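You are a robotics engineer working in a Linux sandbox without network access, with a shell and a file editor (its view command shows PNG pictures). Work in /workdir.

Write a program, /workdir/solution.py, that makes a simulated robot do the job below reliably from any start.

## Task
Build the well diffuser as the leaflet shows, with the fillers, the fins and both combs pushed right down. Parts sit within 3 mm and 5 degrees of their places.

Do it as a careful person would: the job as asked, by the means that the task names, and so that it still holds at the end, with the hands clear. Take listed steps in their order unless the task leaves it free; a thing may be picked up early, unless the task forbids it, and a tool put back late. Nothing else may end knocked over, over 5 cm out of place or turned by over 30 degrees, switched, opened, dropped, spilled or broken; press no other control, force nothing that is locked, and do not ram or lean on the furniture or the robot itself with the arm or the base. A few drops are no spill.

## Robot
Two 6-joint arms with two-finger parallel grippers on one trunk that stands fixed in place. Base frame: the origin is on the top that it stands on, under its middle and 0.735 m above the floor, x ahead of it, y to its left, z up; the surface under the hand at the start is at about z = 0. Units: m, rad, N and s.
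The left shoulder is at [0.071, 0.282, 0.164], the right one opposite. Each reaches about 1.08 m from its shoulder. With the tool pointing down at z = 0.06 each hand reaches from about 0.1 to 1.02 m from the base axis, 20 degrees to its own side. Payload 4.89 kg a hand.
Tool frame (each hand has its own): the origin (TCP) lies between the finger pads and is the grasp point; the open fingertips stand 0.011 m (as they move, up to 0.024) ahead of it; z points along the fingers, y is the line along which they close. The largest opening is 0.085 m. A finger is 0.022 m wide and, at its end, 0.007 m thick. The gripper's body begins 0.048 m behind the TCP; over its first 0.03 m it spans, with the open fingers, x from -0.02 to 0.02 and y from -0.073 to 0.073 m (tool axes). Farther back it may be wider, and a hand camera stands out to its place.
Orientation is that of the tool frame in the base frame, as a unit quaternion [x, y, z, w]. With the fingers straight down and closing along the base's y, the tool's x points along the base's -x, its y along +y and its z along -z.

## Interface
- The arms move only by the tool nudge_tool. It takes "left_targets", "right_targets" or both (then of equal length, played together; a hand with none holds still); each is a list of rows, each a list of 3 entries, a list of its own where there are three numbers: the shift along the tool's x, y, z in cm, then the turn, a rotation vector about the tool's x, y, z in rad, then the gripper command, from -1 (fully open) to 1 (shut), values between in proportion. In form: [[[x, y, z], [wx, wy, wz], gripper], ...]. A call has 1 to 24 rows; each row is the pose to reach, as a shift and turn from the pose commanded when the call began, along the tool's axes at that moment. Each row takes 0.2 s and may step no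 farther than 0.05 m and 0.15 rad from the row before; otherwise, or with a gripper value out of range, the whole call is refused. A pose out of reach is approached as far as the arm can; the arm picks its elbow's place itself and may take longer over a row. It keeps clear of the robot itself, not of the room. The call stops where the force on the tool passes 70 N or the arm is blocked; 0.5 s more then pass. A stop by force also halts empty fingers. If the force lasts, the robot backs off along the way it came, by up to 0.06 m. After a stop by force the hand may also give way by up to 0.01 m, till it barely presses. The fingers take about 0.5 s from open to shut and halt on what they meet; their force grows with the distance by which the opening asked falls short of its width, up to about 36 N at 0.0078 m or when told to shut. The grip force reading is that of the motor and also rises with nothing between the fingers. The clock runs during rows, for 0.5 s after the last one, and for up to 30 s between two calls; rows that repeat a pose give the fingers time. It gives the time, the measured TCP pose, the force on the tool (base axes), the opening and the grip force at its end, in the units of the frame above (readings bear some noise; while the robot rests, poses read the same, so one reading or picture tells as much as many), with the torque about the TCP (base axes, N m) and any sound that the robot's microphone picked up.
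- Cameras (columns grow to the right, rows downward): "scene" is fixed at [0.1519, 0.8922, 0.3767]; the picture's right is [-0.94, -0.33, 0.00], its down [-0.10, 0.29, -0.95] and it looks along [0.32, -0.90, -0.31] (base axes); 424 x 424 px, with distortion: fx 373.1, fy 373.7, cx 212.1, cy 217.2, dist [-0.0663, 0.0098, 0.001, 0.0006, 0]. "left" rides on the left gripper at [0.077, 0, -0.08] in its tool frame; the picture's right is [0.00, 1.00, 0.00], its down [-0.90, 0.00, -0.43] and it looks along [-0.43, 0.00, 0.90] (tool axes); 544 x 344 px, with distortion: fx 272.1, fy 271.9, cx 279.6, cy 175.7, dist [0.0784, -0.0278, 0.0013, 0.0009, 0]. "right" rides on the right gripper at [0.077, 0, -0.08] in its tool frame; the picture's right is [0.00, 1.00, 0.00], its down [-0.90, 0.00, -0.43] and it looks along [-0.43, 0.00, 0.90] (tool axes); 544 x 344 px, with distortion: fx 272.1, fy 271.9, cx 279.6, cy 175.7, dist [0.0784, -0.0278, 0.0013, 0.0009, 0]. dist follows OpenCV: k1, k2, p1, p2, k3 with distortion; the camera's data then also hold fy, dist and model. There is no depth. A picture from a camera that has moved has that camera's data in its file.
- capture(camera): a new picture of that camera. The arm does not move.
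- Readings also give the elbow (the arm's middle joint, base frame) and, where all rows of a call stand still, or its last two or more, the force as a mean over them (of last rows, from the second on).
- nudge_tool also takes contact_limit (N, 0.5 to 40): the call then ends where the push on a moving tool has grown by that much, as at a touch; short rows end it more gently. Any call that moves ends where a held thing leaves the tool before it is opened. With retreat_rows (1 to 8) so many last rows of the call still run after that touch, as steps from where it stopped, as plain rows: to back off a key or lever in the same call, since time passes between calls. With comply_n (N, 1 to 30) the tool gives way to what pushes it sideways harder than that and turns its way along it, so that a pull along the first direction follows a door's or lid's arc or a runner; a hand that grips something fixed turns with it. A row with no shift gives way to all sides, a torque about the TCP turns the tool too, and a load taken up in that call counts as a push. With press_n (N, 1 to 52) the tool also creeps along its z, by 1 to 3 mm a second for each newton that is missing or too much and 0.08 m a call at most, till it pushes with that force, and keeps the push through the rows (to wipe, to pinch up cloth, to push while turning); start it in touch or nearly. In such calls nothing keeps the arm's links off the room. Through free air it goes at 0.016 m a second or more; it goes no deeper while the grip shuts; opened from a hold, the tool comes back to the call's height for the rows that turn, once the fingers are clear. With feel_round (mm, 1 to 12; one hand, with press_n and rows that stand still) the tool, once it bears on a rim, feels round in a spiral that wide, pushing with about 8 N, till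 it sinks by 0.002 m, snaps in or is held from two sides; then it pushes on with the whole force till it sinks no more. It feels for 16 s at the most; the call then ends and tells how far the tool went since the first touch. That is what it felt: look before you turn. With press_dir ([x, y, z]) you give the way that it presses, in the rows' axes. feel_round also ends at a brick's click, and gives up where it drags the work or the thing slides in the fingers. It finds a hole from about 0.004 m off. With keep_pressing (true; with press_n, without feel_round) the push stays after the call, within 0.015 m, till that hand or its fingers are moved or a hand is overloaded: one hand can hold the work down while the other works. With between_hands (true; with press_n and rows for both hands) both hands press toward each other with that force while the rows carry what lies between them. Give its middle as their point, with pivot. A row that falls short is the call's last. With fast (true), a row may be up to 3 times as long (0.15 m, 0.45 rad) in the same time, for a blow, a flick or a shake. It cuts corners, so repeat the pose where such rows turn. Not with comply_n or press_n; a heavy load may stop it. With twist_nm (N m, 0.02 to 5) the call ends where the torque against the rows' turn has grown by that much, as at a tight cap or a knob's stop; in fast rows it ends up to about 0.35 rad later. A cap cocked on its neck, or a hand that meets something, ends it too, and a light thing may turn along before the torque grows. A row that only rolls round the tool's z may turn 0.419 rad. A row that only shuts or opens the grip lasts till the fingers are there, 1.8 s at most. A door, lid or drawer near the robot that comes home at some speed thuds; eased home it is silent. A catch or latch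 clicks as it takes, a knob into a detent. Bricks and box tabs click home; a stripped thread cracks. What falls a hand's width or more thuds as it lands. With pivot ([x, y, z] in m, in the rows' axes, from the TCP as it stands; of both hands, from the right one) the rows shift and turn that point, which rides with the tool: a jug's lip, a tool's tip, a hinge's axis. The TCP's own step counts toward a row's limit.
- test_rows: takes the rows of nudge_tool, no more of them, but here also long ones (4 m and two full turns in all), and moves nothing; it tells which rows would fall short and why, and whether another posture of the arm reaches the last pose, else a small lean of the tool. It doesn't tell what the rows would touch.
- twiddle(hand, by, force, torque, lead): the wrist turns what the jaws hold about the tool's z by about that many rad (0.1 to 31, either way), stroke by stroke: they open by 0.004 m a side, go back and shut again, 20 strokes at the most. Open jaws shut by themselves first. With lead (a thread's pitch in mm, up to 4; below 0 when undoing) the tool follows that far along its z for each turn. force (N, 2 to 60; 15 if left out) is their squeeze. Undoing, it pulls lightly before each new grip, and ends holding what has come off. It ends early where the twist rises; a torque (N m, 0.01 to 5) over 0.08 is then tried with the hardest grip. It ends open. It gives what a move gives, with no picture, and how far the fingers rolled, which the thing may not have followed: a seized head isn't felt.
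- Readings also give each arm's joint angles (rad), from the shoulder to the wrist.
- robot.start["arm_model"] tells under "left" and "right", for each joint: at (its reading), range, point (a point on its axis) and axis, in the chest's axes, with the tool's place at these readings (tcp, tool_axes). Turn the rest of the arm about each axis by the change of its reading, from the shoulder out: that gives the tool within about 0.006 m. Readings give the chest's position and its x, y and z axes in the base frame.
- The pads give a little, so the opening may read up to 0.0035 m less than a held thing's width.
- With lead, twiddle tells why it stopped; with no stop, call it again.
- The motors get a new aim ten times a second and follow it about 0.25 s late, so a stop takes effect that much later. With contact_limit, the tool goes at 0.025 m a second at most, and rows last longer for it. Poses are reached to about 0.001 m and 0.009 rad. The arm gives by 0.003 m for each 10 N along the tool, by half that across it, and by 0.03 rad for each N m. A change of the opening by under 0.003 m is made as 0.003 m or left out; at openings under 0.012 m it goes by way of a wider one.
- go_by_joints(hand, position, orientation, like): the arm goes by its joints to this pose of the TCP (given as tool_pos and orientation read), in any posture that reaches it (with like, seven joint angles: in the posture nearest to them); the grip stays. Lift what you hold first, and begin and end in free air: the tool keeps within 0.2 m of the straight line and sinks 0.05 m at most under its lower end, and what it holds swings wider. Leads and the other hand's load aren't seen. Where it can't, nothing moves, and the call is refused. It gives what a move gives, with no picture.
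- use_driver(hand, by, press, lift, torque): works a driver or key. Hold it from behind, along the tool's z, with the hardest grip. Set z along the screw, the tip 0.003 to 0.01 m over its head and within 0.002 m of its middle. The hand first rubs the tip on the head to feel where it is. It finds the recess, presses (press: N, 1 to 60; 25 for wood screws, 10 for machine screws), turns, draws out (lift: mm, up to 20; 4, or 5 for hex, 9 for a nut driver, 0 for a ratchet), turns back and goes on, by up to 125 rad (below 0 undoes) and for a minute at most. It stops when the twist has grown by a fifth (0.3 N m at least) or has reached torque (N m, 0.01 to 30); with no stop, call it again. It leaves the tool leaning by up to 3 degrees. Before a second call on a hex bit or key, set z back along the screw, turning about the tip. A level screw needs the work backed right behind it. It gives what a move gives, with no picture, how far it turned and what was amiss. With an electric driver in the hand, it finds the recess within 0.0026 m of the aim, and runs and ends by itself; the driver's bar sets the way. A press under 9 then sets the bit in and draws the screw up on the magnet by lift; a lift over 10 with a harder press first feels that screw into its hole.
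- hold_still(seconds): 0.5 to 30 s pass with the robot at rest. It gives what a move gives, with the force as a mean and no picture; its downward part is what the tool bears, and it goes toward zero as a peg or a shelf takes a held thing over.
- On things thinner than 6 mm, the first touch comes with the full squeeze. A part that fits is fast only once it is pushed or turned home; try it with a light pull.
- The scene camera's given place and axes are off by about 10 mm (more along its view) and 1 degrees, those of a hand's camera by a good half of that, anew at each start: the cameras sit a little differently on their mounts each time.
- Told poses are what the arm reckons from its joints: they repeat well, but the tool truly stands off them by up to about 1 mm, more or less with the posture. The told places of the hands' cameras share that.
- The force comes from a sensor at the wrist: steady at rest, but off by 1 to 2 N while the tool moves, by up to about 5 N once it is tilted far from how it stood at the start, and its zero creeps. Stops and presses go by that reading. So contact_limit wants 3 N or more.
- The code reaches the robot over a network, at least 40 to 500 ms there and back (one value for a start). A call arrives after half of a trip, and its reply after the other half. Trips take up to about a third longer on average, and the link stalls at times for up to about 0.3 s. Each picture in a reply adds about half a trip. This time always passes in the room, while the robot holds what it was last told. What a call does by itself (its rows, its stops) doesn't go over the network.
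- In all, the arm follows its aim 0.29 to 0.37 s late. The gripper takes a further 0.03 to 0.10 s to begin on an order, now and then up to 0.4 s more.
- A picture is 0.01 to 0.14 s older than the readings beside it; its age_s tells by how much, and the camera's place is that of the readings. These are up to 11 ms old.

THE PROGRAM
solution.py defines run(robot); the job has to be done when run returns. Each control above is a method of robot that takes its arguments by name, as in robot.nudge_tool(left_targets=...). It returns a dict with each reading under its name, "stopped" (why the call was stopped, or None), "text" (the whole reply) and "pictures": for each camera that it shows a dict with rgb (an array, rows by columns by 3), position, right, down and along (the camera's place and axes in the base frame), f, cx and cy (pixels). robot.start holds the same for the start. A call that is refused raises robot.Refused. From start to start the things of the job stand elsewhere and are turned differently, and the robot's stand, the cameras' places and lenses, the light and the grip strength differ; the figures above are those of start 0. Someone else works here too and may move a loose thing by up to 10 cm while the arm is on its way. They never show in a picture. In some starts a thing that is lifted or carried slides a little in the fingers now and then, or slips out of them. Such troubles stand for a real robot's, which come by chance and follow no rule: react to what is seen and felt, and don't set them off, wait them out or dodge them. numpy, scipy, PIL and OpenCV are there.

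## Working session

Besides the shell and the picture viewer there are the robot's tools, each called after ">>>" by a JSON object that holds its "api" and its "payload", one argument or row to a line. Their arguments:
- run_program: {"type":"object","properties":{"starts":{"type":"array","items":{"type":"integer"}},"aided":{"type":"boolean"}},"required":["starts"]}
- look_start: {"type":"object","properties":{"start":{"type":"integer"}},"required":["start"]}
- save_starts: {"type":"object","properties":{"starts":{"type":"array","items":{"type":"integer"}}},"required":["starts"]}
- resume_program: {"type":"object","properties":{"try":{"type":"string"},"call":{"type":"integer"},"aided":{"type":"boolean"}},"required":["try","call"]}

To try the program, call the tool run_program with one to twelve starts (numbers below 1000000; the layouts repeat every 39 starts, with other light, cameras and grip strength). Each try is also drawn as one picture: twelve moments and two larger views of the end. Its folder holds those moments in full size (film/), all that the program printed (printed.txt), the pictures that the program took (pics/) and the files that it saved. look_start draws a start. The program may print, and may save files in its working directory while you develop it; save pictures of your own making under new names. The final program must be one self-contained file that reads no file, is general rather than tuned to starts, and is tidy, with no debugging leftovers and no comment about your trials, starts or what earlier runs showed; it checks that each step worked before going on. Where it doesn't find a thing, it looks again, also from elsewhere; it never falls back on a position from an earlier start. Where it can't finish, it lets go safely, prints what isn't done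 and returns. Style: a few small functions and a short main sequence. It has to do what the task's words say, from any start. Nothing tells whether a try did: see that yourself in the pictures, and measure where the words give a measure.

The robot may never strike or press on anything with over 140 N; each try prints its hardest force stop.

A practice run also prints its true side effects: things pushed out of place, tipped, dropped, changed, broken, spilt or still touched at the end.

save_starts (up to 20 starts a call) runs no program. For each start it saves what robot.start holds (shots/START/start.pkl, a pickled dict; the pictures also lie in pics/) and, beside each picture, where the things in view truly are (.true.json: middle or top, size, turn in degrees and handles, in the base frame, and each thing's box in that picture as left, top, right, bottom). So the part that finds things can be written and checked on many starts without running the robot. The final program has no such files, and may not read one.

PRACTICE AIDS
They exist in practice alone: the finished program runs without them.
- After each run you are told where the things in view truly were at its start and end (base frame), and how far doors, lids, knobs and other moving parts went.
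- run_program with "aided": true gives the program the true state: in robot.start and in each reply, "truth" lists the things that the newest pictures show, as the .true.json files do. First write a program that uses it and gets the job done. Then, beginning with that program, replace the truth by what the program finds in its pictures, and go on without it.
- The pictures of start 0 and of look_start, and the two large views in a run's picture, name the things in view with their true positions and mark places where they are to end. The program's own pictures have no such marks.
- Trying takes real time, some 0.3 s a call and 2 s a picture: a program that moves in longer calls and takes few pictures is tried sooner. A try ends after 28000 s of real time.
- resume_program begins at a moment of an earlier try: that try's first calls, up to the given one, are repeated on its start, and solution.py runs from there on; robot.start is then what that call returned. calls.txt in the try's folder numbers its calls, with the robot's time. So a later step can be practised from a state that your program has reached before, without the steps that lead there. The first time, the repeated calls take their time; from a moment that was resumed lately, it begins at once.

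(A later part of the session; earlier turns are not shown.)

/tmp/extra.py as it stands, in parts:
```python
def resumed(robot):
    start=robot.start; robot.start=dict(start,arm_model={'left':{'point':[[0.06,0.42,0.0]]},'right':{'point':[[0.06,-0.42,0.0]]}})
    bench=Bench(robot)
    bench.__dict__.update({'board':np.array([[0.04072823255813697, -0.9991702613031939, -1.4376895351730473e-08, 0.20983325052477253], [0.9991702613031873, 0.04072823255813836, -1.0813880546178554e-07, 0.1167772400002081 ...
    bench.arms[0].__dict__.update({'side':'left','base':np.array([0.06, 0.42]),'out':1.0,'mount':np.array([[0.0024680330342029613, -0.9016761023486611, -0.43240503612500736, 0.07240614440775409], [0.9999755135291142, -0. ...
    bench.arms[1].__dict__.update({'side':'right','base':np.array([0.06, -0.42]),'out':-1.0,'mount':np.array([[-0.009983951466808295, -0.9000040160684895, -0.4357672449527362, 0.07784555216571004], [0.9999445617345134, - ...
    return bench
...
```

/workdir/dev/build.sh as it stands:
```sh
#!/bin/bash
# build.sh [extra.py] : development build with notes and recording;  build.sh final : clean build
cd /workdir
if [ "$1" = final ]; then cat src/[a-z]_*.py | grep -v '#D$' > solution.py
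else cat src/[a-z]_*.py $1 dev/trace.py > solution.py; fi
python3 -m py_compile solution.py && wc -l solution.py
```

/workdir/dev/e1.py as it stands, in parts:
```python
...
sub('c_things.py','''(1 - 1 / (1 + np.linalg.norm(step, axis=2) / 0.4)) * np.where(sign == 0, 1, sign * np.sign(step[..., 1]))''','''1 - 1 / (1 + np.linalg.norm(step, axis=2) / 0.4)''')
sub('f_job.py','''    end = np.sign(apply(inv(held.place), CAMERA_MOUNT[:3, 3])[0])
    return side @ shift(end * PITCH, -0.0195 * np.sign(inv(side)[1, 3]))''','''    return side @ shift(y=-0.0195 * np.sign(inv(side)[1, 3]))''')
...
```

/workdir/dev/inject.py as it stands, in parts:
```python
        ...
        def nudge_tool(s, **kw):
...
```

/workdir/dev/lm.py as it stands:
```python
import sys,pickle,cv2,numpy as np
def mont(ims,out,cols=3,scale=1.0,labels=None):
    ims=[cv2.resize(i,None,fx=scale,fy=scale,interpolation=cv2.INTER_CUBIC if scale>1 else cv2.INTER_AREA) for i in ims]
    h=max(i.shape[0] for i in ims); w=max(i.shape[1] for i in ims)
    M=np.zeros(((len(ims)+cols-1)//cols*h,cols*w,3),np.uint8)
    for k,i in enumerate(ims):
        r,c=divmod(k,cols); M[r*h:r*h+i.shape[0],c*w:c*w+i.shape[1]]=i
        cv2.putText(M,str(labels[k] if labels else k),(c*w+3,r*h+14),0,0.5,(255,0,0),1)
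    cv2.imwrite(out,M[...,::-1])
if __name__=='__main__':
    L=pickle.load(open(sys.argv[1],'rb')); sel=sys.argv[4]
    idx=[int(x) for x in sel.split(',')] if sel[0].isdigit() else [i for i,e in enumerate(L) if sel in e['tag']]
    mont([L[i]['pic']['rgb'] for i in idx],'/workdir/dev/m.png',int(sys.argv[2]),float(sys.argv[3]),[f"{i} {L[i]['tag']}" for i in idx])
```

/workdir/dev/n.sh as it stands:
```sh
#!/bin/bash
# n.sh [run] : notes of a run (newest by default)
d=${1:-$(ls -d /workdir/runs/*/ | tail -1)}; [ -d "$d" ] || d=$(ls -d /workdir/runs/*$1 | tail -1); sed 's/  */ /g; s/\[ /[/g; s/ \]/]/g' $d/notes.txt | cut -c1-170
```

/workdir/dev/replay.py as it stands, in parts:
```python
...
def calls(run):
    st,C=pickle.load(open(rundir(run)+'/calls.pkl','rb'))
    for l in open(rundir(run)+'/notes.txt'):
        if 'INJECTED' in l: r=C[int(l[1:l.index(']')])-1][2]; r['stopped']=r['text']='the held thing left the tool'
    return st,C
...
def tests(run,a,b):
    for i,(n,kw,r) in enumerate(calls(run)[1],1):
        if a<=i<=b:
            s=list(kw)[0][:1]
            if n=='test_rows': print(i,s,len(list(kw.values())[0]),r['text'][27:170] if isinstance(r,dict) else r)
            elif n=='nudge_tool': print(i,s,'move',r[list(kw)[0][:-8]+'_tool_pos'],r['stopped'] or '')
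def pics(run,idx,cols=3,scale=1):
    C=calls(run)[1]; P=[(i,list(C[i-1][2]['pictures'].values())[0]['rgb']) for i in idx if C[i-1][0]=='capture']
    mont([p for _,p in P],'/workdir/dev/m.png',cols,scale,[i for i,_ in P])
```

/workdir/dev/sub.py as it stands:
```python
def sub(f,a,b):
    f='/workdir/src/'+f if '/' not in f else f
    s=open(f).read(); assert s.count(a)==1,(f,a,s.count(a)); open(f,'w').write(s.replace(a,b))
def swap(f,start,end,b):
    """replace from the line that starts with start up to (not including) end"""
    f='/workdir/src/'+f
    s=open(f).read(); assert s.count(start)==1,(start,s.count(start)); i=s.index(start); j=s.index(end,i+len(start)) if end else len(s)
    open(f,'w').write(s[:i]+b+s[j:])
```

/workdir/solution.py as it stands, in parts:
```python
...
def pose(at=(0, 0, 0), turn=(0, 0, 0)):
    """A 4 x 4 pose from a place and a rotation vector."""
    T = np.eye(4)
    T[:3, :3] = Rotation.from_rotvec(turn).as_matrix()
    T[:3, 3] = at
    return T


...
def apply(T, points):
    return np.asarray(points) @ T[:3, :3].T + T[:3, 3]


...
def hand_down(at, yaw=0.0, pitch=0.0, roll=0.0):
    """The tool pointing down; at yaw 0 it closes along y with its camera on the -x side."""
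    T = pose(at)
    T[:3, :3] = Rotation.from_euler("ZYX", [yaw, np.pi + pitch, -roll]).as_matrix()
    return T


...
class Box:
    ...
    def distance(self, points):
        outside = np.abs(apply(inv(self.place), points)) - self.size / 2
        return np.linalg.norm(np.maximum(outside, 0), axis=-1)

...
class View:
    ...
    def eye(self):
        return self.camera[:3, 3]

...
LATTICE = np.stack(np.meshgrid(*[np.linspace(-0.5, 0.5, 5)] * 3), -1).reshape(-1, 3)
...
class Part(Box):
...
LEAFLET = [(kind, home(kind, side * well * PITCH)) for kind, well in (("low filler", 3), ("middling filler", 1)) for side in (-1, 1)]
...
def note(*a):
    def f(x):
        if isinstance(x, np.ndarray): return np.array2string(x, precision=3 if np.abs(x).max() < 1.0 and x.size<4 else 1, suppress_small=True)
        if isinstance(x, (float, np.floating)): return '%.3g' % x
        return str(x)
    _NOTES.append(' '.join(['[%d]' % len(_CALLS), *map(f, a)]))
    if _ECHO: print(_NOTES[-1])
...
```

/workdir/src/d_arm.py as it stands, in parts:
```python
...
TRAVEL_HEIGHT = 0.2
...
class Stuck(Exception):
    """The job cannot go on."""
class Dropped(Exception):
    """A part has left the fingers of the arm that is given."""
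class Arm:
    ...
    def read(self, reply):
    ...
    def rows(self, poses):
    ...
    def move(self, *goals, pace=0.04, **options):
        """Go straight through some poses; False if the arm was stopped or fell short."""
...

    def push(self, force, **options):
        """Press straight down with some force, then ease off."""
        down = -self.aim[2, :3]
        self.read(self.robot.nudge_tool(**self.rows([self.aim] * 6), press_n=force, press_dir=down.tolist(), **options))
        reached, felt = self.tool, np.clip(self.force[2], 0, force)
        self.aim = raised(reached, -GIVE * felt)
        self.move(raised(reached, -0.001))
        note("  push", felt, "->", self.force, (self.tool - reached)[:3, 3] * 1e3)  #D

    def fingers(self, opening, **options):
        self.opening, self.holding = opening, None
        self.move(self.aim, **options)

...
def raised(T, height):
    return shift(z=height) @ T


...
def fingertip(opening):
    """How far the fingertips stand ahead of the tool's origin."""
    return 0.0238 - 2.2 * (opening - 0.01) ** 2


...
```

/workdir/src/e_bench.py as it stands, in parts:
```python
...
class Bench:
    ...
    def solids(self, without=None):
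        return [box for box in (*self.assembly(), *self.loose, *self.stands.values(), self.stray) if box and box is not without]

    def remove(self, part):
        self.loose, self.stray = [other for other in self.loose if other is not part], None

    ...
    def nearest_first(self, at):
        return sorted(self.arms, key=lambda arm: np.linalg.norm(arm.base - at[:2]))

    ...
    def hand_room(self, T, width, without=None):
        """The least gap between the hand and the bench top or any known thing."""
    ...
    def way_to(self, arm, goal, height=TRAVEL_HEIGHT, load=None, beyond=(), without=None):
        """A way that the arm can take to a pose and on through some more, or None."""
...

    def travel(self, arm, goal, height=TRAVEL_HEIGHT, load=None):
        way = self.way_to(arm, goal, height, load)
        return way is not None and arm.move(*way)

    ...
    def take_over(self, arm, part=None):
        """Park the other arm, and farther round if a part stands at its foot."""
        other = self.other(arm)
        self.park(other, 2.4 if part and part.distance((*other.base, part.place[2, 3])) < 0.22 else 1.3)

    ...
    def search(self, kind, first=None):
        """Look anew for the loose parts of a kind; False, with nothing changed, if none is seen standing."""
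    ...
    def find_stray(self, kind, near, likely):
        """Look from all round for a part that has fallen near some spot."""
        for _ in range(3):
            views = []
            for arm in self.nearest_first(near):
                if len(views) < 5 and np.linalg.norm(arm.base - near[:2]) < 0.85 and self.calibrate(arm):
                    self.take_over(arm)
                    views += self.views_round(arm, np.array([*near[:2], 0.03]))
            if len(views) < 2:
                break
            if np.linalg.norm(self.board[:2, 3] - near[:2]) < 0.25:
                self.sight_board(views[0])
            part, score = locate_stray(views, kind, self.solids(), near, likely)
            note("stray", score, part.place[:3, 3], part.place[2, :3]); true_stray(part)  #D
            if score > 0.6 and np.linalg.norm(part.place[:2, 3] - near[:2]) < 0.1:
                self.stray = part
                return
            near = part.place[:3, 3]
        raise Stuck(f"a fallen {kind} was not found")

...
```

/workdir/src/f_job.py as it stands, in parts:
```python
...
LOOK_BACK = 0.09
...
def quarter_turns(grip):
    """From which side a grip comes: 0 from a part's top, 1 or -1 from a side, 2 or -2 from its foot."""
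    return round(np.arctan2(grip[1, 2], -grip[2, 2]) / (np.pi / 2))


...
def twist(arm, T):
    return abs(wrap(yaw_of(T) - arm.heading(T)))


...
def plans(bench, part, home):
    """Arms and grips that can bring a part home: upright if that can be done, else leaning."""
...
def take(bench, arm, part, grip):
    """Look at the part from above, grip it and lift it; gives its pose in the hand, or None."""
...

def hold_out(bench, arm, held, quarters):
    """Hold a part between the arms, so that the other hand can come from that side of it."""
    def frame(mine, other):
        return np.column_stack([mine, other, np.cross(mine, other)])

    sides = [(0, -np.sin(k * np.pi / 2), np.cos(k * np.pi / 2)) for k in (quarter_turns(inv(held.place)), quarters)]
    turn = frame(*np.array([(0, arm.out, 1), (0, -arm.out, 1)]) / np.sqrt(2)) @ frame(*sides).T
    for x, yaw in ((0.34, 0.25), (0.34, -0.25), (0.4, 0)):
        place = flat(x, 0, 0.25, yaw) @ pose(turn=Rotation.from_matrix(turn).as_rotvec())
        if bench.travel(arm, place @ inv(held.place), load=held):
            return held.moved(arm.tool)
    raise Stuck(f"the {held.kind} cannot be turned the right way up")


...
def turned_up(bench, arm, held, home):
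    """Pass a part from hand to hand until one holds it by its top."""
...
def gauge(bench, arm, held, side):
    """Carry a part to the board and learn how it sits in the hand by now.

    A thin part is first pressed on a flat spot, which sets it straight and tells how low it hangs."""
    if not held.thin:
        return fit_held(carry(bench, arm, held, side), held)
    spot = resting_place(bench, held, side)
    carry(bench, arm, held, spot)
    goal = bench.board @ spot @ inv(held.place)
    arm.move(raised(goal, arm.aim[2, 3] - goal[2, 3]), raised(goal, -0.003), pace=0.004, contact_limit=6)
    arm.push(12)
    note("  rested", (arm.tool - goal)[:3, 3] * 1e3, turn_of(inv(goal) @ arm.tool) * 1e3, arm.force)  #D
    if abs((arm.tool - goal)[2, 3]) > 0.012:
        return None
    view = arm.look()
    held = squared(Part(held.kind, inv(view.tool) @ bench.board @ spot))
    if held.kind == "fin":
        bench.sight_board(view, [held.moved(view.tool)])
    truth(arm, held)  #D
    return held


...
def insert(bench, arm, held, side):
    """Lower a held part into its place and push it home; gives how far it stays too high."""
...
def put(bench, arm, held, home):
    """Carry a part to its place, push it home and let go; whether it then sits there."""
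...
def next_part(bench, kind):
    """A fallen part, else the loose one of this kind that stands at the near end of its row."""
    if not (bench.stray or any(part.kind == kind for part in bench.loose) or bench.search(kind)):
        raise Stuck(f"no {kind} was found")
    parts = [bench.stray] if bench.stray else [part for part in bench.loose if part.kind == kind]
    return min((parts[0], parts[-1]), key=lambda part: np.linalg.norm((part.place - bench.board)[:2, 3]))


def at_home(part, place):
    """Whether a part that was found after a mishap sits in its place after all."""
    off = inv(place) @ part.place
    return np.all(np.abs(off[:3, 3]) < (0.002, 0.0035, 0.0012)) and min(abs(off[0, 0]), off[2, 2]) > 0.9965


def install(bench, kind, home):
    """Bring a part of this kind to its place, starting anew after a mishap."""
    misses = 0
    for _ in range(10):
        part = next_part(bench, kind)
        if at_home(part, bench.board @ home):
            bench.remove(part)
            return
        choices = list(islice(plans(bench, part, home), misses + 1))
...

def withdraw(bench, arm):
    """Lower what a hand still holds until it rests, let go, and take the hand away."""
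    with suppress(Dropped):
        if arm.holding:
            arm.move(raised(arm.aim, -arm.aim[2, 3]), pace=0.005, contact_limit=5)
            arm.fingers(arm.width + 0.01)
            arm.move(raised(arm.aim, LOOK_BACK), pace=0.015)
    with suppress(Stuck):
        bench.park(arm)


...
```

View /workdir/dev/m.png

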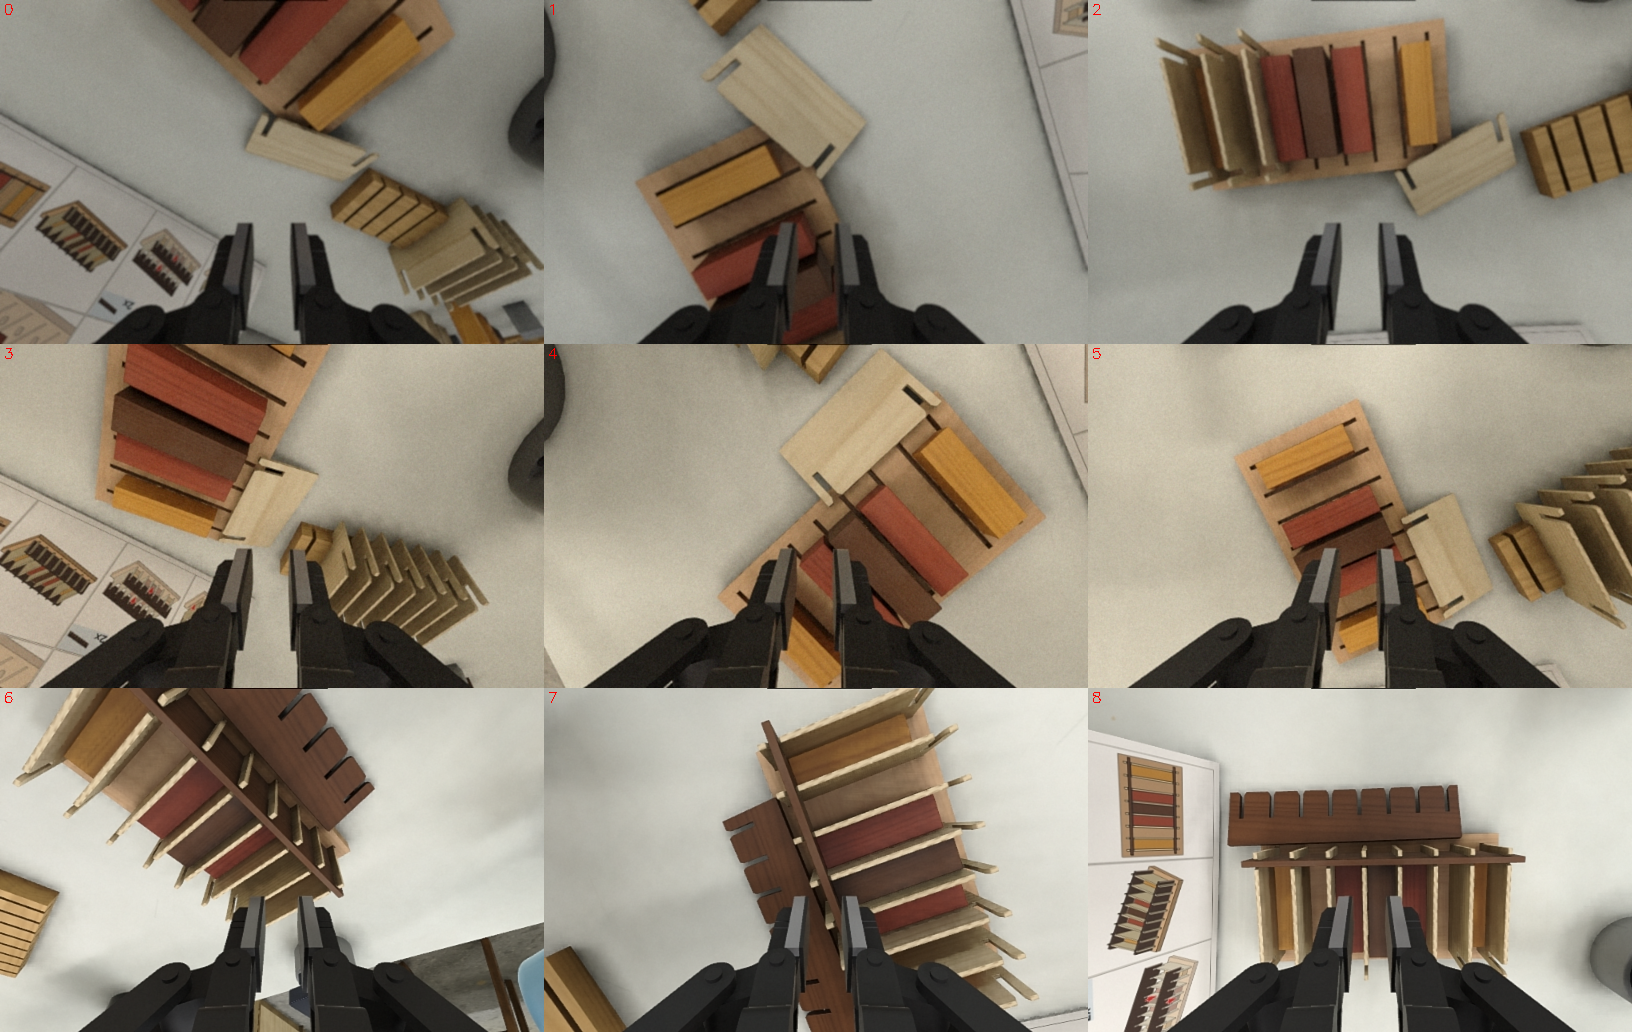

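```bash
cd /workdir/dev; cat > /tmp/ed.py <<'EOF'
from sub import *
sub('e_bench.py','''        for _ in range(3):
            views = []
            for arm in self.nearest_first(near):''','''        for least in (0.8, 0.8, 0.6):
            views = []
            for arm in self.nearest_first(near):''')
sub('e_bench.py','if score > 0.6 and np.linalg','if score > least and np.linalg')

sub('f_job.py','''    if abs((arm.tool - goal)[2, 3]) > 0.012:
        return None
    view''','''    slid = (arm.tool - goal)[2, 3]
    if not -0.012 < slid < 0.02:
        return None
    if slid > 0.007:
        arm.fingers(held.size[1] + 0.008)
        arm.move(raised(arm.aim, -slid), pace=0.004, contact_limit=6)
        if not arm.grip(held.size[1]):
            raise Dropped(arm)
        arm.push(12)
    view''')

sub('d_arm.py','''    def push(self, force, **options):
        """Press straight down with some force, then ease off."""
        down = -self.aim[2, :3]
        self.read(self.robot.nudge_tool(**self.rows([self.aim] * 6), press_n=force, press_dir=down.tolist(), **options))
''','''    def push(self, force, stroke=None, **options):
        """Press straight down with some force, on the spot or along a level stroke, then ease off."""
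        poses = [self.aim] * 6 + ([] if stroke is None else [pose(s * stroke) @ self.aim for s in np.linspace(0, 1, 16)])
        self.read(self.robot.nudge_tool(**self.rows(poses), press_n=force, press_dir=(-self.aim[2, :3]).tolist(), **options))
''')

sub('f_job.py','''def hold_out(''','''def freeing_stroke(bench, part):
    """The level shift that takes a part farthest from the other things, towards the middle of the bench."""
    def room(stroke):
        gaps = np.min([box.distance(np.vstack([points + s * stroke for s in (0.3, 0.6, 1)])) for box in bench.solids(part)], 0)
        return np.sqrt(np.minimum(gaps, 0.03)).mean() - 0.15 * np.linalg.norm((part.place[:2, 3] + stroke[:2] - (0.32, 0)) * (1, 0.2))

    points = apply(part.place, LATTICE * part.size) * (1, 1, 0)
    return max((0.07 * np.array([np.cos(angle), np.sin(angle), 0]) for angle in np.arange(16) * np.pi / 8), key=room)


def drag_clear(bench, part):
    """Draw a part that cannot be gripped into the open, under the shut fingertips; gives where it should then lie."""
    stroke = freeing_stroke(bench, part)
    axis = np.abs(part.place[2, :3] / part.size).argmax()
    face = np.eye(3)[axis] * np.sign(part.place[2, axis]) * part.size / 2
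    spots = apply(part.place, face + np.outer((0, -0.25, 0.25), (part.size[0], 0, 0)))
    touches = [hand_down(spot + (0, 0, fingertip(0)), yaw) for spot in spots for yaw in np.arange(8) * np.pi / 4]
    touches = [T for T in touches if min(bench.hand_room(pose(s * stroke) @ T, 0, part) for s in (0, 0.5, 1)) > 0.001]
    for arm in bench.nearest_first(part.place[:3, 3]):
        bench.take_over(arm)
        arm.opening = 0
        for touch in sorted(touches, key=lambda T: twist(arm, T) + 50 * np.linalg.norm(T[:3, 3] - touches[0][:3, 3])):
            way = bench.way_to(arm, raised(touch, 0.04), beyond=[touch, pose(stroke) @ touch], without=part)
            if way and arm.move(*way):
                arm.move(raised(touch, -0.015), pace=0.004, contact_limit=4)
                note("drag", stroke * 1e3, (arm.tool - touch)[:3, 3] * 1e3, arm.force)  #D
                arm.push(5, stroke)
                arm.move(raised(arm.aim, LOOK_BACK), pace=0.015)
                return part.place[:3, 3] + stroke
    raise Stuck(f"the {part.kind} is out of reach")


def hold_out(''')

swap('f_job.py','def install(','def withdraw(','''def attempt(bench, part, home, misses):
    """One try at bringing a part home; gives None if it is there, else about where to look for it."""
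    choices = list(islice(plans(bench, part, home), misses + 1))
    arm, grip = choices[-1]


def install(bench, kind, home):
    """Bring a part of this kind to its place, starting anew after a mishap."""
    misses = 0
    for _ in range(12):
        part = next_part(bench, kind)
        if at_home(part, bench.board @ home):
            bench.remove(part)
            return
        choices = list(islice(plans(bench, part, home), misses + 1))
        if (not choices or misses > 3) and (part is bench.stray or not part.thin):
            near, misses = drag_clear(bench, part), 0
            bench.remove(part)
            bench.find_stray(kind, near, [part.place])
            continue
        if not choices:
            raise Stuck(f"the {kind} is out of reach")
        arm, grip = choices[-1]
        note("==", kind, arm.side, "at", part.place[:3, 3], "grip", quarter_turns(grip), grip[:3, 3], grip[0, 2])  #D
        try:
            held = take(bench, arm, part, grip)
            misses = 0 if held else misses + 1
            if held:
                arm, held = turned_up(bench, arm, held, home)
                if put(bench, arm, held, home):
                    return
            elif part is not bench.stray and misses < 3 and bench.search(kind, part.place[:3, 3]):
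                continue
        except Dropped as dropped:
            arm = dropped.args[0]
            note("DROPPED", kind, arm.tool[:3, 3])  #D
            arm.move(raised(arm.aim, 0.05))
        bench.remove(part)
        bench.find_stray(kind, (part.place if misses else arm.tool)[:3, 3], [part.place, bench.board @ home])
    raise Stuck(f"a {kind} could not be put in")


''')
swap('f_job.py','def attempt(','def install(','')
EOF
python3 -c "import sys; sys.path.insert(0,'.'); exec(open('/tmp/ed.py').read())"
cat > /tmp/x.py <<'EOF'


def run(robot):
    bench = resumed(robot)
    try:
        for kind, home in LEAFLET[len(bench.fitted):][:1]:
            install(bench, kind, home)
            bench.fitted.append(Part(kind, home))
    except Stuck as why:
        print("Not finished:", why)
    for arm in bench.arms:
        withdraw(bench, arm)
EOF
tail -3 ../runs/039_start3/calls.txt; grep -n '' ../runs/039_start3/calls.txt | sed -n '383,388p' | cut -c1-150
python3 resume.py 039_start3 386 /tmp/x.py; grep -c "'stray':Part" ../solution.py
```

```text
388 660.4 s nudge_tool
389 662.8 s test_rows
390 664.6 s nudge_tool
383:383 643.2 s nudge_tool
384:384 645.4 s nudge_tool
385:385 645.9 s capture
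386:386 653.3 s test_rows
387:387 659.2 s nudge_tool
388:388 660.4 s nudge_tool
1644 solution.py
1
```

>>> {"api": "resume_program", "payload": {
  "try": "039_start3",
  "call": 385,
  "aided": true
}}

```text
start 3: the program ran to its end; ended at 661 s after 12 calls; force stops 0; side effects: none; picture: runs/040_start3/film.png
truly, at the start (base frame, m): grooved backboard middle [0.188, 0.1, 0.016], turned -94.0 degrees; low well filler middle [0.202, -0.091, 0.012], turned -90.0 degrees; low well filler middle [0.175, -0.158, 0.012], turned -89.0 degrees; middling well filler middle [0.176, -0.212, 0.018], turned -95.0 degrees; middling well filler middle [0.344, -0.061, 0.018], turned 67.0 degrees; high well filler middle [0.395, -0.215, 0.024], turned 76.0 degrees; plywood fin middle [0.252, 0.533, 0.045], turned 11.0 degrees; plywood fin middle [0.258, 0.505, 0.045], turned 11.0 degrees; plywood fin middle [0.263, 0.478, 0.045], turned 11.0 degrees; plywood fin middle [0.268, 0.45, 0.045], turned 11.0 degrees; plywood fin middle [0.274, 0.423, 0.045], turned 11.0 degrees; plywood fin middle [0.279, 0.395, 0.045], turned 11.0 degrees; plywood fin middle [0.284, 0.368, 0.045], turned 11.0 degrees; plywood fin middle [0.29, 0.34, 0.045], turned 11.0 degrees; walnut comb middle [0.353, -0.328, 0.04], turned -30.0 degrees; walnut comb middle [0.335, -0.359, 0.04], turned -30.0 degrees
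truly, at the end (base frame, m): grooved backboard middle [0.186, 0.1, 0.016], turned -94.0 degrees; low well filler middle [0.194, 0.202, 0.03], turned -94.0 degrees; middling well filler middle [0.189, 0.134, 0.036], turned -94.0 degrees; middling well filler middle [0.184, 0.066, 0.036], turned 86.0 degrees; high well filler middle [0.186, 0.1, 0.042], turned 86.0 degrees; plywood fin middle [0.252, 0.533, 0.045], turned 11.0 degrees; plywood fin middle [0.258, 0.505, 0.045], turned 11.0 degrees; plywood fin middle [0.263, 0.478, 0.045], turned 11.0 degrees; plywood fin middle [0.268, 0.45, 0.045], turned 11.0 degrees; plywood fin middle [0.28, 0.236, 0.016], turned -71.0 degrees; plywood fin middle [0.182, 0.049, 0.045], turned 176.0 degrees; leaflet middle [0.575, 0.141, 0.133], turned -97.0 degrees; slotted fin holder middle [0.271, 0.436, 0.013], turned -79.0 degrees; leaflet middle [0.453, -0.945, 0.133], turned -97.0 degrees; maple sample middle [0.239, -0.694, 0.008], turned -102.0 degrees
Not finished: the left arm cannot make room
```

```bash
cd /workdir/dev; ./n.sh 040_start3; python3 -c "
from replay import *
tests('040_start3',1,12)
C=calls('039_start3')[1]
for i in (383,384,385,386,387): print(i, C[i-1][0], {k:v for k,v in C[i-1][2].items() if 'tool_pos' in k or 'orient' in k})
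C=calls('040_start3')
print({k:v for k,v in C[0].items() if 'tool_pos' in k or 'orient' in k})
"
```

```text
[2] move ended False [-508.5 506.6 -89.8]
[4] move ended False [-508.5 506.6 -89.8]
[6] move ended False [-508.5 506.6 -89.8]
[8] move ended False [-487. 558.5 -86.3]
[10] move ended False [-487.1 558.2 -87.5]
[12] move ended False [-487.1 558.2 -87.5]
1 l 3 
2 l move [0.245, 0.1589, 0.2092] 
3 l 3 
4 l move [0.245, 0.1589, 0.2092] 
5 l 3 
6 l move [0.245, 0.1589, 0.2092] 
7 l 3 
8 l move [0.2633, 0.1145, 0.2053] 
9 l 3 
10 l move [0.2633, 0.1145, 0.2054] 
11 l 3 
12 l move [0.2633, 0.1145, 0.2054] 
383 nudge_tool {'left_tool_pos': [0.2598, 0.1691, 0.2093], 'left_orientation': [-0.105, 0.986, 0.01, 0.126], 'right_tool_pos': [0.3134, -0.8267, 0.422], 'right_orientation': [0.605, 0.796, 0.0, 0.002]}
384 nudge_tool {'left_tool_pos': [0.2449, 0.1588, 0.2092], 'left_orientation': [-0.346, 0.93, 0.042, 0.118], 'right_tool_pos': [0.3134, -0.8267, 0.422], 'right_orientation': [0.605, 0.796, 0.0, 0.002]}
385 capture {}
386 test_rows {}
387 nudge_tool {'left_tool_pos': [0.2715, 0.8512, 0.4161], 'left_orientation': [-0.644, 0.765, -0.005, -0.002], 'right_tool_pos': [0.3135, -0.8267, 0.422], 'right_orientation': [0.605, 0.796, 0.0, 0.002]}
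{'left_tool_pos': [0.245, 0.1589, 0.2092], 'left_orientation': [-0.346, 0.93, 0.041, 0.118], 'right_tool_pos': [0.3133, -0.8268, 0.4219], 'right_orientation': [0.605, 0.796, 0.0, 0.002]}
```

```bash
cd /workdir/dev; python3 resume.py 039_start3 385 /tmp/x.py; grep -c "'stray':Part" ../solution.py
```

```text
1644 solution.py
1
```

>>> {"api": "resume_program", "payload": {
  "try": "039_start3",
  "call": 385,
  "aided": true
}}

```text
start 3: the program ran to its end; ended at 1225 s after 259 calls; force stops 0; side effects: none; picture: runs/041_start3/film.png
truly, at the start (base frame, m): grooved backboard middle [0.188, 0.1, 0.016], turned -94.0 degrees; low well filler middle [0.202, -0.091, 0.012], turned -90.0 degrees; low well filler middle [0.175, -0.158, 0.012], turned -89.0 degrees; middling well filler middle [0.176, -0.212, 0.018], turned -95.0 degrees; middling well filler middle [0.344, -0.061, 0.018], turned 67.0 degrees; high well filler middle [0.395, -0.215, 0.024], turned 76.0 degrees; plywood fin middle [0.252, 0.533, 0.045], turned 11.0 degrees; plywood fin middle [0.258, 0.505, 0.045], turned 11.0 degrees; plywood fin middle [0.263, 0.478, 0.045], turned 11.0 degrees; plywood fin middle [0.268, 0.45, 0.045], turned 11.0 degrees; plywood fin middle [0.274, 0.423, 0.045], turned 11.0 degrees; plywood fin middle [0.279, 0.395, 0.045], turned 11.0 degrees; plywood fin middle [0.284, 0.368, 0.045], turned 11.0 degrees; plywood fin middle [0.29, 0.34, 0.045], turned 11.0 degrees; walnut comb middle [0.353, -0.328, 0.04], turned -30.0 degrees; walnut comb middle [0.335, -0.359, 0.04], turned -30.0 degrees
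truly, at the end (base frame, m): grooved backboard middle [0.186, 0.1, 0.016], turned -94.0 degrees; low well filler middle [0.194, 0.202, 0.03], turned -94.0 degrees; middling well filler middle [0.188, 0.134, 0.036], turned -94.0 degrees; middling well filler middle [0.183, 0.066, 0.036], turned 86.0 degrees; high well filler middle [0.186, 0.1, 0.042], turned 86.0 degrees; plywood fin middle [0.252, 0.533, 0.045], turned 11.0 degrees; plywood fin middle [0.258, 0.505, 0.045], turned 11.0 degrees; plywood fin middle [0.263, 0.478, 0.045], turned 11.0 degrees; plywood fin middle [0.268, 0.45, 0.045], turned 11.0 degrees; plywood fin middle [0.185, 0.083, 0.045], turned -4.0 degrees; plywood fin middle [0.182, 0.049, 0.045], turned 176.0 degrees; plywood fin middle [0.18, 0.015, 0.045], turned 176.0 degrees; plywood fin middle [0.178, -0.019, 0.045], turned -4.0 degrees; walnut comb middle [0.353, -0.328, 0.04], turned -30.0 degrees; walnut comb middle [0.335, -0.359, 0.04], turned -30.0 degrees; three-inch tile block middle [0.363, 0.806, 0.038], turned -96.0 degrees
```

```bash
cd /workdir/dev; ./n.sh | grep -v 'stray?'
```

```text
[7] drag [64.7 -26.8 0.] [1.5 -1.7 1.6] [0.5 -0.1 1.2]
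[9] push 0.1 -> [-0.3 0.2 0.2] [-0.1 0.2 -1.1]
[35] board 0.8 outline 0 [-0.174 -0.09] -0.78
[35] cuts [2.16, 0.03]
[35] stray 1.1 [0.287 0.234 0.014] [-0.005 -0.928 0.374]
[35] true stray off [-0.714 -0.036 0.619] tilt 69 mine 68 [-0.001, 0.03]
[42] drag [64.7 -26.8 0.] [0.3 0.1 5.7] [0.3 0.1 0.7]
[44] push 0 -> [-0.5 -0.2 0.] [0.2 0.1 -0.9]
[70] board 0.795 outline 0 [0.153 0.251] 0.484
[70] cuts [2.13, 0.04]
[70] stray 1.11 [0.291 0.233 0.013] [-0.008 -0.94 0.342]
[70] true stray off [-0.119 0.025 0.892] tilt 70 mine 70 [-0.001, 0.028]
[76] drag [64.7 -26.8 0.] [1.3 -0.1 5.4] [-0.4 0. 1.1]
[78] push 0.1 -> [-0.8 0. 0.1] [-0.2 0.2 -0.9]
[104] board 0.802 outline 0 [-0.118 -0.331] -0.0947
[104] cuts [2.09, 0.04]
[104] stray 1.12 [0.296 0.232 0.012] [-0.006 -0.945 0.327]
[104] true stray off [-0.579 0.382 0.595] tilt 72 mine 71 [-0.001, 0.026]
[110] drag [64.7 -26.8 0.] [0.6 0.4 5.1] [-0.5 0.1 0.6]
[112] push 0.2 -> [-0.6 0.6 0.1] [0.7 -0.1 -1.1]
[138] board 0.826 outline 0 [-0.02 0.38] 0.316
[138] cuts [1.96, 0.03]
[138] stray 1.06 [0.301 0.23 0.012] [-0.01 -0.955 0.298]
[138] true stray off [-0.234 -0.002 0.38] tilt 73 mine 73 [-0.001, 0.025]
[144] drag [64.7 -26.8 0.] [1. -0.1 4.5] [-0.4 -0.2 0.5]
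[146] push 0.2 -> [-0.8 0.2 0.2] [-0.1 -0.1 -0.8]
[172] board 0.816 outline 0 [-0.02 -0.062] 0.604
[172] cuts [1.78, 0.03]
[172] stray 1.11 [0.304 0.23 0.011] [-0.012 -0.959 0.282]
[172] true stray off [-0.421 -0.605 0.823] tilt 74 mine 74 [-0.001, 0.024]
[178] drag [49.5 -49.5 0.] [0.4 -0.4 4.4] [-0.7 0.2 1.2]
[180] push 5 -> [-1.9 1.9 3.7] [0. 0. 0.]
[206] board 0.815 outline 0 [0.131 0.076] -0.273
[206] cuts [0.03, 1.01]
[206] stray 1.02 [0.321 0.216 0.002] [-0. -1. -0.]
[206] true stray off [-0.769 -0.092 0.] tilt 90 mine 90 [0.0, 0.004]
[207] == fin left at [0.321 0.216 0.002] grip 1 [-0.034 -0.015 0.] 1.22e-16
[212] pinch True [0.4 -0.1 3.3] [-0.8 0.5 0.4]
[213] gripped 0.0739
[223] pinch True [-0.7 -1.2 0.1] [-1.1 1.5 -0.6]
[224] gripped 0.004
[234] board 0.788 outline 3 [-0.488 0.351] 2.08
[234] true in hand [1.3 -0.5 -0.3] tilt 0
[237] push 12 -> [1.7 0.5 2.7] [-0.3 -0.4 0.1]
[237] rested [1.5 -0.4 0.5] [1.7 -6.3 6.] [1.7 0.5 2.7]
[238] board 0.683 outline 3 [-0.198 -0.109] -0.229
[238] true in hand [0.538 -0.481 0.002] tilt 0
[243] fed True left 3.8
[244] lowered True off [-0.081 -0.25 0.083] [-0.2 0. 0.1]
[246] push 11 -> [-0.3 0. 2.6] [0. -0.3 0.]
[246] pushed False off [-0.181 0.25 -0.117] [-0.3 0. 2.6]
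[251] leans []
[251] board 0.79 outline 3 [0.045 0.173] 0.332
[256] seated -0.497 [0.314 -0.324] fin 0.766 0.847
[256] ends 0.81
```

```bash
cd /workdir/dev; python3 -c "
from replay import *
C=calls('041_start3')[1]
for i in (7,8,42,43,76,77,178,179):
    n,kw,r=C[i-1]; print(i,n,r['left_tool_pos'],r['left_ft_force'],r['time']); print('   ',[l for l in r['text'].split('\n') if ':' not in l[:22] or 'stop' in l][:4])
"; python3 -c "
from replay import *
pics('041_start3',range(10,210),6,0.5)"
```

```text
7 nudge_tool [0.293, 0.2036, 0.0428] [0.5, -0.1, 1.2] 669.0
    ["left joints allow a turn about the tool's z of: [3.316, -2.618]", "stopped in row 12 (left hand): the force on the tool changed by as much as was asked; the commanded pose now lies on the row's line, as far along as the tool got"]
8 nudge_tool [0.3566, 0.1771, 0.0255] [-0.5, -0.2, 0.1] 674.6
    ["left joints allow a turn about the tool's z of: [3.316, -2.618]"]
42 nudge_tool [0.2872, 0.2343, 0.0449] [0.3, 0.1, 0.7] 747.7
    ["left joints allow a turn about the tool's z of: [3.142, -2.793]", "stopped in row 11 (left hand): the force on the tool changed by as much as was asked; the commanded pose now lies on the row's line, as far along as the tool got"]
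43 nudge_tool [0.3508, 0.2072, 0.026] [-0.5, -0.1, -0.1] 753.2
    ["left joints allow a turn about the tool's z of: [3.316, -2.793]"]
76 nudge_tool [0.2924, 0.2331, 0.0435] [-0.4, 0.0, 1.1] 823.9
    ["left joints allow a turn about the tool's z of: [3.142, -2.793]", "stopped in row 11 (left hand): the force on the tool changed by as much as was asked; the commanded pose now lies on the row's line, as far along as the tool got"]
77 nudge_tool [0.3563, 0.2061, 0.0262] [-0.9, 0.6, 0.1] 829.4
    ["left joints allow a turn about the tool's z of: [3.316, -2.793]"]
178 nudge_tool [0.3049, 0.2294, 0.0407] [-0.7, 0.2, 1.2] 1052.1
    ["left joints allow a turn about the tool's z of: [3.142, -2.793]", "stopped in row 11 (left hand): the force on the tool changed by as much as was asked; the commanded pose now lies on the row's line, as far along as the tool got"]
179 nudge_tool [0.3546, 0.1801, 0.0281] [-2.0, 3.3, 6.3] 1057.5
    ["left joints allow a turn about the tool's z of: [3.316, -2.618]"]
```

```bash
cd /workdir/dev; cat > /tmp/ed.py <<'EOF'
from sub import *
swap('f_job.py','def freeing_stroke(','def hold_out(','''def freeing_stroke(bench, part, normal):
    """The level shift that takes a part into the open, but not straight down its sloping face, where fingertips slide off."""
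    def merit(stroke):
        gaps = np.min([box.distance(np.vstack([points + s * stroke for s in (0.2, 0.6, 1)])) for box in bench.solids(part)], 0)
        outlying = np.linalg.norm((part.place[:2, 3] + stroke[:2] - (0.32, 0)) * (1, 0.2))
        return np.sqrt(np.minimum(gaps, 0.03)).mean() - 0.15 * outlying - 10 * max(normal @ stroke - 0.012, 0)

    points = apply(part.place, LATTICE * part.size) * (1, 1, 0)
    return max((0.09 * np.array([np.cos(angle), np.sin(angle), 0]) for angle in np.arange(32) * np.pi / 16), key=merit)


def drag_clear(bench, part):
    """Draw a part that cannot be gripped into the open, under the shut fingertips; gives where it should then lie."""
    axis = np.abs(part.place[2, :3] / part.size).argmax()
    normal = part.place[:3, axis] * np.sign(part.place[2, axis])
    stroke = freeing_stroke(bench, part, normal)
    spots = apply(part.place, np.outer((0, -0.25, 0.25), (part.size[0], 0, 0))) + normal * part.size[axis] / 2
    for arm in bench.nearest_first(part.place[:3, 3]):
        bench.take_over(arm)
        arm.opening = 0
        for spot in spots:
            touches = [hand_down(spot + (0, 0, fingertip(0)), yaw) for yaw in np.arange(12) * np.pi / 6]
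            for touch in sorted(touches, key=lambda T: twist(arm, T)):
                if (min(bench.hand_room(pose(s * stroke) @ raised(touch, 0.002), 0, part) for s in (0, 0.5, 1)) > 0.001
                        and bench.travel(arm, raised(touch, 0.04), beyond=[touch, pose(stroke) @ touch])):
                    arm.move(raised(touch, -0.015), pace=0.004, contact_limit=4)
                    note("drag", stroke * 1e3, normal, (arm.tool - touch)[:3, 3] * 1e3, arm.force)  #D
                    arm.push(5, stroke)
                    arm.move(raised(arm.aim, LOOK_BACK), pace=0.015)
                    return part.place[:3, 3] + stroke
    raise Stuck(f"the {part.kind} is out of reach")


''')
sub('e_bench.py','''    def travel(self, arm, goal, height=TRAVEL_HEIGHT, load=None):
        way = self.way_to(arm, goal, height, load)''','''    def travel(self, arm, goal, height=TRAVEL_HEIGHT, load=None, beyond=()):
        way = self.way_to(arm, goal, height, load, beyond)''')
EOF
python3 -c "import sys; sys.path.insert(0,'.'); exec(open('/tmp/ed.py').read())"; python3 resume.py 039_start3 385 /tmp/x.py
```

```text
1645 solution.py
```

>>> {"api": "resume_program", "payload": {
  "try": "039_start3",
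  "call": 385,
  "aided": true
}}

```text
start 3: the program ran to its end; ended at 919 s after 128 calls; force stops 0; side effects: none; picture: runs/042_start3/film.png
truly, at the start (base frame, m): grooved backboard middle [0.188, 0.1, 0.016], turned -94.0 degrees; low well filler middle [0.202, -0.091, 0.012], turned -90.0 degrees; low well filler middle [0.175, -0.158, 0.012], turned -89.0 degrees; middling well filler middle [0.176, -0.212, 0.018], turned -95.0 degrees; middling well filler middle [0.344, -0.061, 0.018], turned 67.0 degrees; high well filler middle [0.395, -0.215, 0.024], turned 76.0 degrees; plywood fin middle [0.252, 0.533, 0.045], turned 11.0 degrees; plywood fin middle [0.258, 0.505, 0.045], turned 11.0 degrees; plywood fin middle [0.263, 0.478, 0.045], turned 11.0 degrees; plywood fin middle [0.268, 0.45, 0.045], turned 11.0 degrees; plywood fin middle [0.274, 0.423, 0.045], turned 11.0 degrees; plywood fin middle [0.279, 0.395, 0.045], turned 11.0 degrees; plywood fin middle [0.284, 0.368, 0.045], turned 11.0 degrees; plywood fin middle [0.29, 0.34, 0.045], turned 11.0 degrees; walnut comb middle [0.353, -0.328, 0.04], turned -30.0 degrees; walnut comb middle [0.335, -0.359, 0.04], turned -30.0 degrees
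truly, at the end (base frame, m): grooved backboard middle [0.186, 0.1, 0.016], turned -94.0 degrees; low well filler middle [0.194, 0.202, 0.03], turned -94.0 degrees; middling well filler middle [0.188, 0.134, 0.036], turned -94.0 degrees; middling well filler middle [0.183, 0.066, 0.036], turned 86.0 degrees; high well filler middle [0.186, 0.1, 0.042], turned 86.0 degrees; plywood fin middle [0.252, 0.533, 0.045], turned 11.0 degrees; plywood fin middle [0.258, 0.505, 0.045], turned 11.0 degrees; plywood fin middle [0.263, 0.478, 0.045], turned 11.0 degrees; plywood fin middle [0.268, 0.45, 0.045], turned 11.0 degrees; plywood fin middle [0.185, 0.083, 0.045], turned -4.0 degrees; plywood fin middle [0.182, 0.049, 0.045], turned 176.0 degrees; plywood fin middle [0.18, 0.015, 0.045], turned 176.0 degrees; plywood fin middle [0.178, -0.019, 0.045], turned -4.0 degrees; walnut comb middle [0.353, -0.328, 0.04], turned -30.0 degrees; walnut comb middle [0.335, -0.359, 0.04], turned -30.0 degrees; three-inch tile block middle [0.363, 0.806, 0.038], turned -96.0 degrees
```

```bash
cd /workdir/dev; ./n.sh | grep -E 'drag|push 5|stray |==|gripped|seated|push [0-9.]* ->' | head -30;  python3 resume.py 039_start6 210 /tmp/x.py
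```

```text
[7] drag [50. -74.8 0.] [0.394 0.141 0.908] [0.2 -1.4 4.7] [0.4 0.2 1.1]
[9] push 0.2 -> [-0.7 -0.1 0.4] [-0.3 0. -0.8]
[35] stray 1.08 [0.316 0.195 0.01] [-0.01 -0.967 0.253]
[35] true stray off [-0.353 0.168 0.899] tilt 76 mine 75 [0.0, 0.022]
[42] drag [34.4 -83.1 0.] [0.246 0.062 0.967] [0.1 -0.2 3.7] [0. 0. 0.9]
[44] push 4.1 -> [-0.6 2.2 3.8] [0. 0. 0.]
[70] stray 0.998 [0.336 0.152 0.002] [-0. -1. -0.]
[70] true stray off [-0.273 -0.724 0.] tilt 90 mine 90 [0.0, 0.004]
[71] == fin left at [0.336 0.152 0.002] grip 1 [0.034 -0.015 -0.] -1.22e-16
[80] gripped 0.0739
[94] gripped 0.004
[106] push 11.7 -> [1.6 0.3 4.1] [-0.2 -0.4 0.1]
[115] push 11 -> [0.1 1.2 2.1] [0. -0.4 0.]
[125] seated 0.309 [-0.027 0.338] fin 0.721 0.862
1645 solution.py
```

>>> {"api": "resume_program", "payload": {
  "try": "039_start6",
  "call": 210,
  "aided": true
}}

```text
start 6: the program ran to its end; ended at 616 s after 194 calls; force stops 0; side effects: none; picture: runs/043_start6/film.png
truly, at the start (base frame, m): grooved backboard middle [0.311, 0.119, 0.016], turned -162.0 degrees; low well filler middle [0.352, -0.052, 0.012], turned -88.0 degrees; low well filler middle [0.312, -0.153, 0.012], turned -123.0 degrees; middling well filler middle [0.165, -0.131, 0.018], turned -114.0 degrees; middling well filler middle [0.432, -0.134, 0.018], turned -121.0 degrees; high well filler middle [0.57, -0.135, 0.024], turned -109.0 degrees; plywood fin middle [0.28, 0.496, 0.045], turned 25.0 degrees; plywood fin middle [0.292, 0.471, 0.045], turned 25.0 degrees; plywood fin middle [0.304, 0.445, 0.045], turned 25.0 degrees; plywood fin middle [0.315, 0.42, 0.045], turned 25.0 degrees; plywood fin middle [0.327, 0.394, 0.045], turned 25.0 degrees;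 plywood fin middle [0.339, 0.369, 0.045], turned 25.0 degrees; plywood fin middle [0.35, 0.343, 0.045], turned 25.0 degrees; plywood fin middle [0.362, 0.318, 0.045], turned 25.0 degrees; walnut comb middle [0.347, -0.315, 0.04], turned -23.0 degrees; walnut comb middle [0.333, -0.348, 0.04], turned -23.0 degrees
truly, at the end (base frame, m): grooved backboard middle [0.311, 0.119, 0.016], turned -163.0 degrees; low well filler middle [0.214, 0.088, 0.03], turned 17.0 degrees; low well filler middle [0.408, 0.149, 0.03], turned 18.0 degrees; middling well filler middle [0.344, 0.129, 0.036], turned 17.0 degrees; middling well filler middle [0.279, 0.109, 0.036], turned 17.0 degrees; high well filler middle [0.311, 0.119, 0.042], turned 18.0 degrees; plywood fin middle [0.28, 0.497, 0.045], turned 24.0 degrees; plywood fin middle [0.292, 0.472, 0.045], turned 24.0 degrees; plywood fin middle [0.303, 0.446, 0.045], turned 24.0 degrees; plywood fin middle [0.315, 0.42, 0.045], turned 24.0 degrees; plywood fin middle [0.326, 0.395, 0.045], turned 24.0 degrees; plywood fin middle [0.338, 0.369, 0.045], turned 24.0 degrees; plywood fin middle [0.35, 0.344, 0.045], turned 24.0 degrees; plywood fin middle [0.197, 0.083, 0.045], turned 108.0 degrees; walnut comb middle [0.347, -0.315, 0.04], turned -23.0 degrees; walnut comb middle [0.333, -0.348, 0.04], turned -23.0 degrees
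```

```bash
cd /workdir/dev; ./n.sh | grep -E 'drag|push 5|stray |==|gripped|seated|push [0-9.]* ->' | head -30
```

```text
[6] drag [-90. 0. 0.] [-0.091 0.312 0.946] [0. -0.6 3.3] [-0.5 -1. 1.4]
[8] push 0 -> [-0.1 -0.7 -0.5] [0.3 -0.2 -0.9]
[34] stray 1.07 [0.308 0.236 0.002] [-0. 1. -0.]
[34] true stray off [-1.2 0.6 0.] tilt 90 mine 90 [0.0, 0.004]
[88] drag [-88.3 17.6 0.] [0. -0. 1.] [0.498 -0.352 0.769] [-0.4 -0.9 1.6]
[90] push 5 -> [1. -0.8 3.5] [-0.8 0.1 0.]
[116] stray 1.04 [0.23 0.259 0.002] [-0. 1. -0.]
[116] true stray off [-0.371 0.275 0.] tilt 90 mine 90 [0.0, 0.004]
[137] == fin left at [0.23 0.259 0.002] grip -1 [0.004 0.018 0.] -0.247
[146] gripped 0.0739
[158] gripped 0.004
[170] push 9.8 -> [1.8 -0.2 2.4] [-0.5 -0.4 0.1]
[181] push 11 -> [0.9 1.6 2.3] [-0.4 -0.2 0.1]
[191] seated 0.317 [0.113 0.098] fin 0.403 0.825
```

```bash
cd /workdir/dev; cat > /tmp/y.py <<'EOF'


def run(robot):
    bench = resumed(robot)
    try:
        part, bench.stray = bench.stray, None
        bench.find_stray(part.kind, part.place[:3, 3], [])
        for kind, home in LEAFLET[len(bench.fitted):][:1]:
            install(bench, kind, home)
            bench.fitted.append(Part(kind, home))
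    except Stuck as why:
        print("Not finished:", why)
    for arm in bench.arms:
        withdraw(bench, arm)
EOF
python3 resume.py 039_start0 778 /tmp/y.py
```

```text
1647 solution.py
```

>>> {"api": "resume_program", "payload": {
  "try": "039_start0",
  "call": 778,
  "aided": true
}}

```text
start 0: the program ran to its end; ended at 1761 s after 186 calls; force stops 0; side effects: none; picture: runs/044_start0/film.png
truly, at the start (base frame, m): grooved backboard middle [0.314, -0.067, 0.016], turned -178.0 degrees; low well filler middle [0.164, -0.188, 0.012], turned -96.0 degrees; low well filler middle [0.228, -0.257, 0.012], turned -88.0 degrees; middling well filler middle [0.218, -0.32, 0.018], turned -100.0 degrees; middling well filler middle [0.405, -0.218, 0.018], turned -109.0 degrees; high well filler middle [0.393, -0.31, 0.024], turned -109.0 degrees; plywood fin middle [0.34, 0.425, 0.045], turned 13.0 degrees; plywood fin middle [0.347, 0.397, 0.045], turned 13.0 degrees; plywood fin middle [0.353, 0.37, 0.045], turned 13.0 degrees; plywood fin middle [0.359, 0.343, 0.045], turned 13.0 degrees; plywood fin middle [0.366, 0.316, 0.045], turned 13.0 degrees; plywood fin middle [0.372, 0.288, 0.045], turned 13.0 degrees; plywood fin middle [0.379, 0.261, 0.045], turned 13.0 degrees; plywood fin middle [0.385, 0.234, 0.045], turned 13.0 degrees; walnut comb middle [0.378, -0.399, 0.04], turned 10.0 degrees; walnut comb middle [0.384, -0.435, 0.04], turned 10.0 degrees
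truly, at the end (base frame, m): grooved backboard middle [0.309, -0.071, 0.016], turned -179.0 degrees; low well filler middle [0.207, -0.073, 0.03], turned 1.0 degrees; low well filler middle [0.411, -0.07, 0.03], turned 1.0 degrees; middling well filler middle [0.275, -0.072, 0.036], turned 1.0 degrees; plywood fin middle [0.428, -0.069, 0.045], turned -89.0 degrees; plywood fin middle [0.394, -0.07, 0.045], turned -89.0 degrees; plywood fin middle [0.361, -0.07, 0.045], turned -89.0 degrees; plywood fin middle [0.327, -0.071, 0.045], turned 91.0 degrees; plywood fin middle [0.293, -0.071, 0.045], turned 91.0 degrees; plywood fin middle [0.259, -0.072, 0.045], turned -89.0 degrees; plywood fin middle [0.225, -0.072, 0.045], turned -89.0 degrees; plywood fin middle [0.191, -0.073, 0.045], turned -89.0 degrees; walnut comb middle [0.31, -0.125, 0.05], turned 1.0 degrees; walnut comb middle [0.296, -0.017, 0.082], turned -179.0 degrees; maple sample middle [0.289, -0.794, 0.008], turned -102.0 degrees; three-inch tile block middle [0.413, 0.706, 0.038], turned -96.0 degrees
Not finished: a comb does not go in
```

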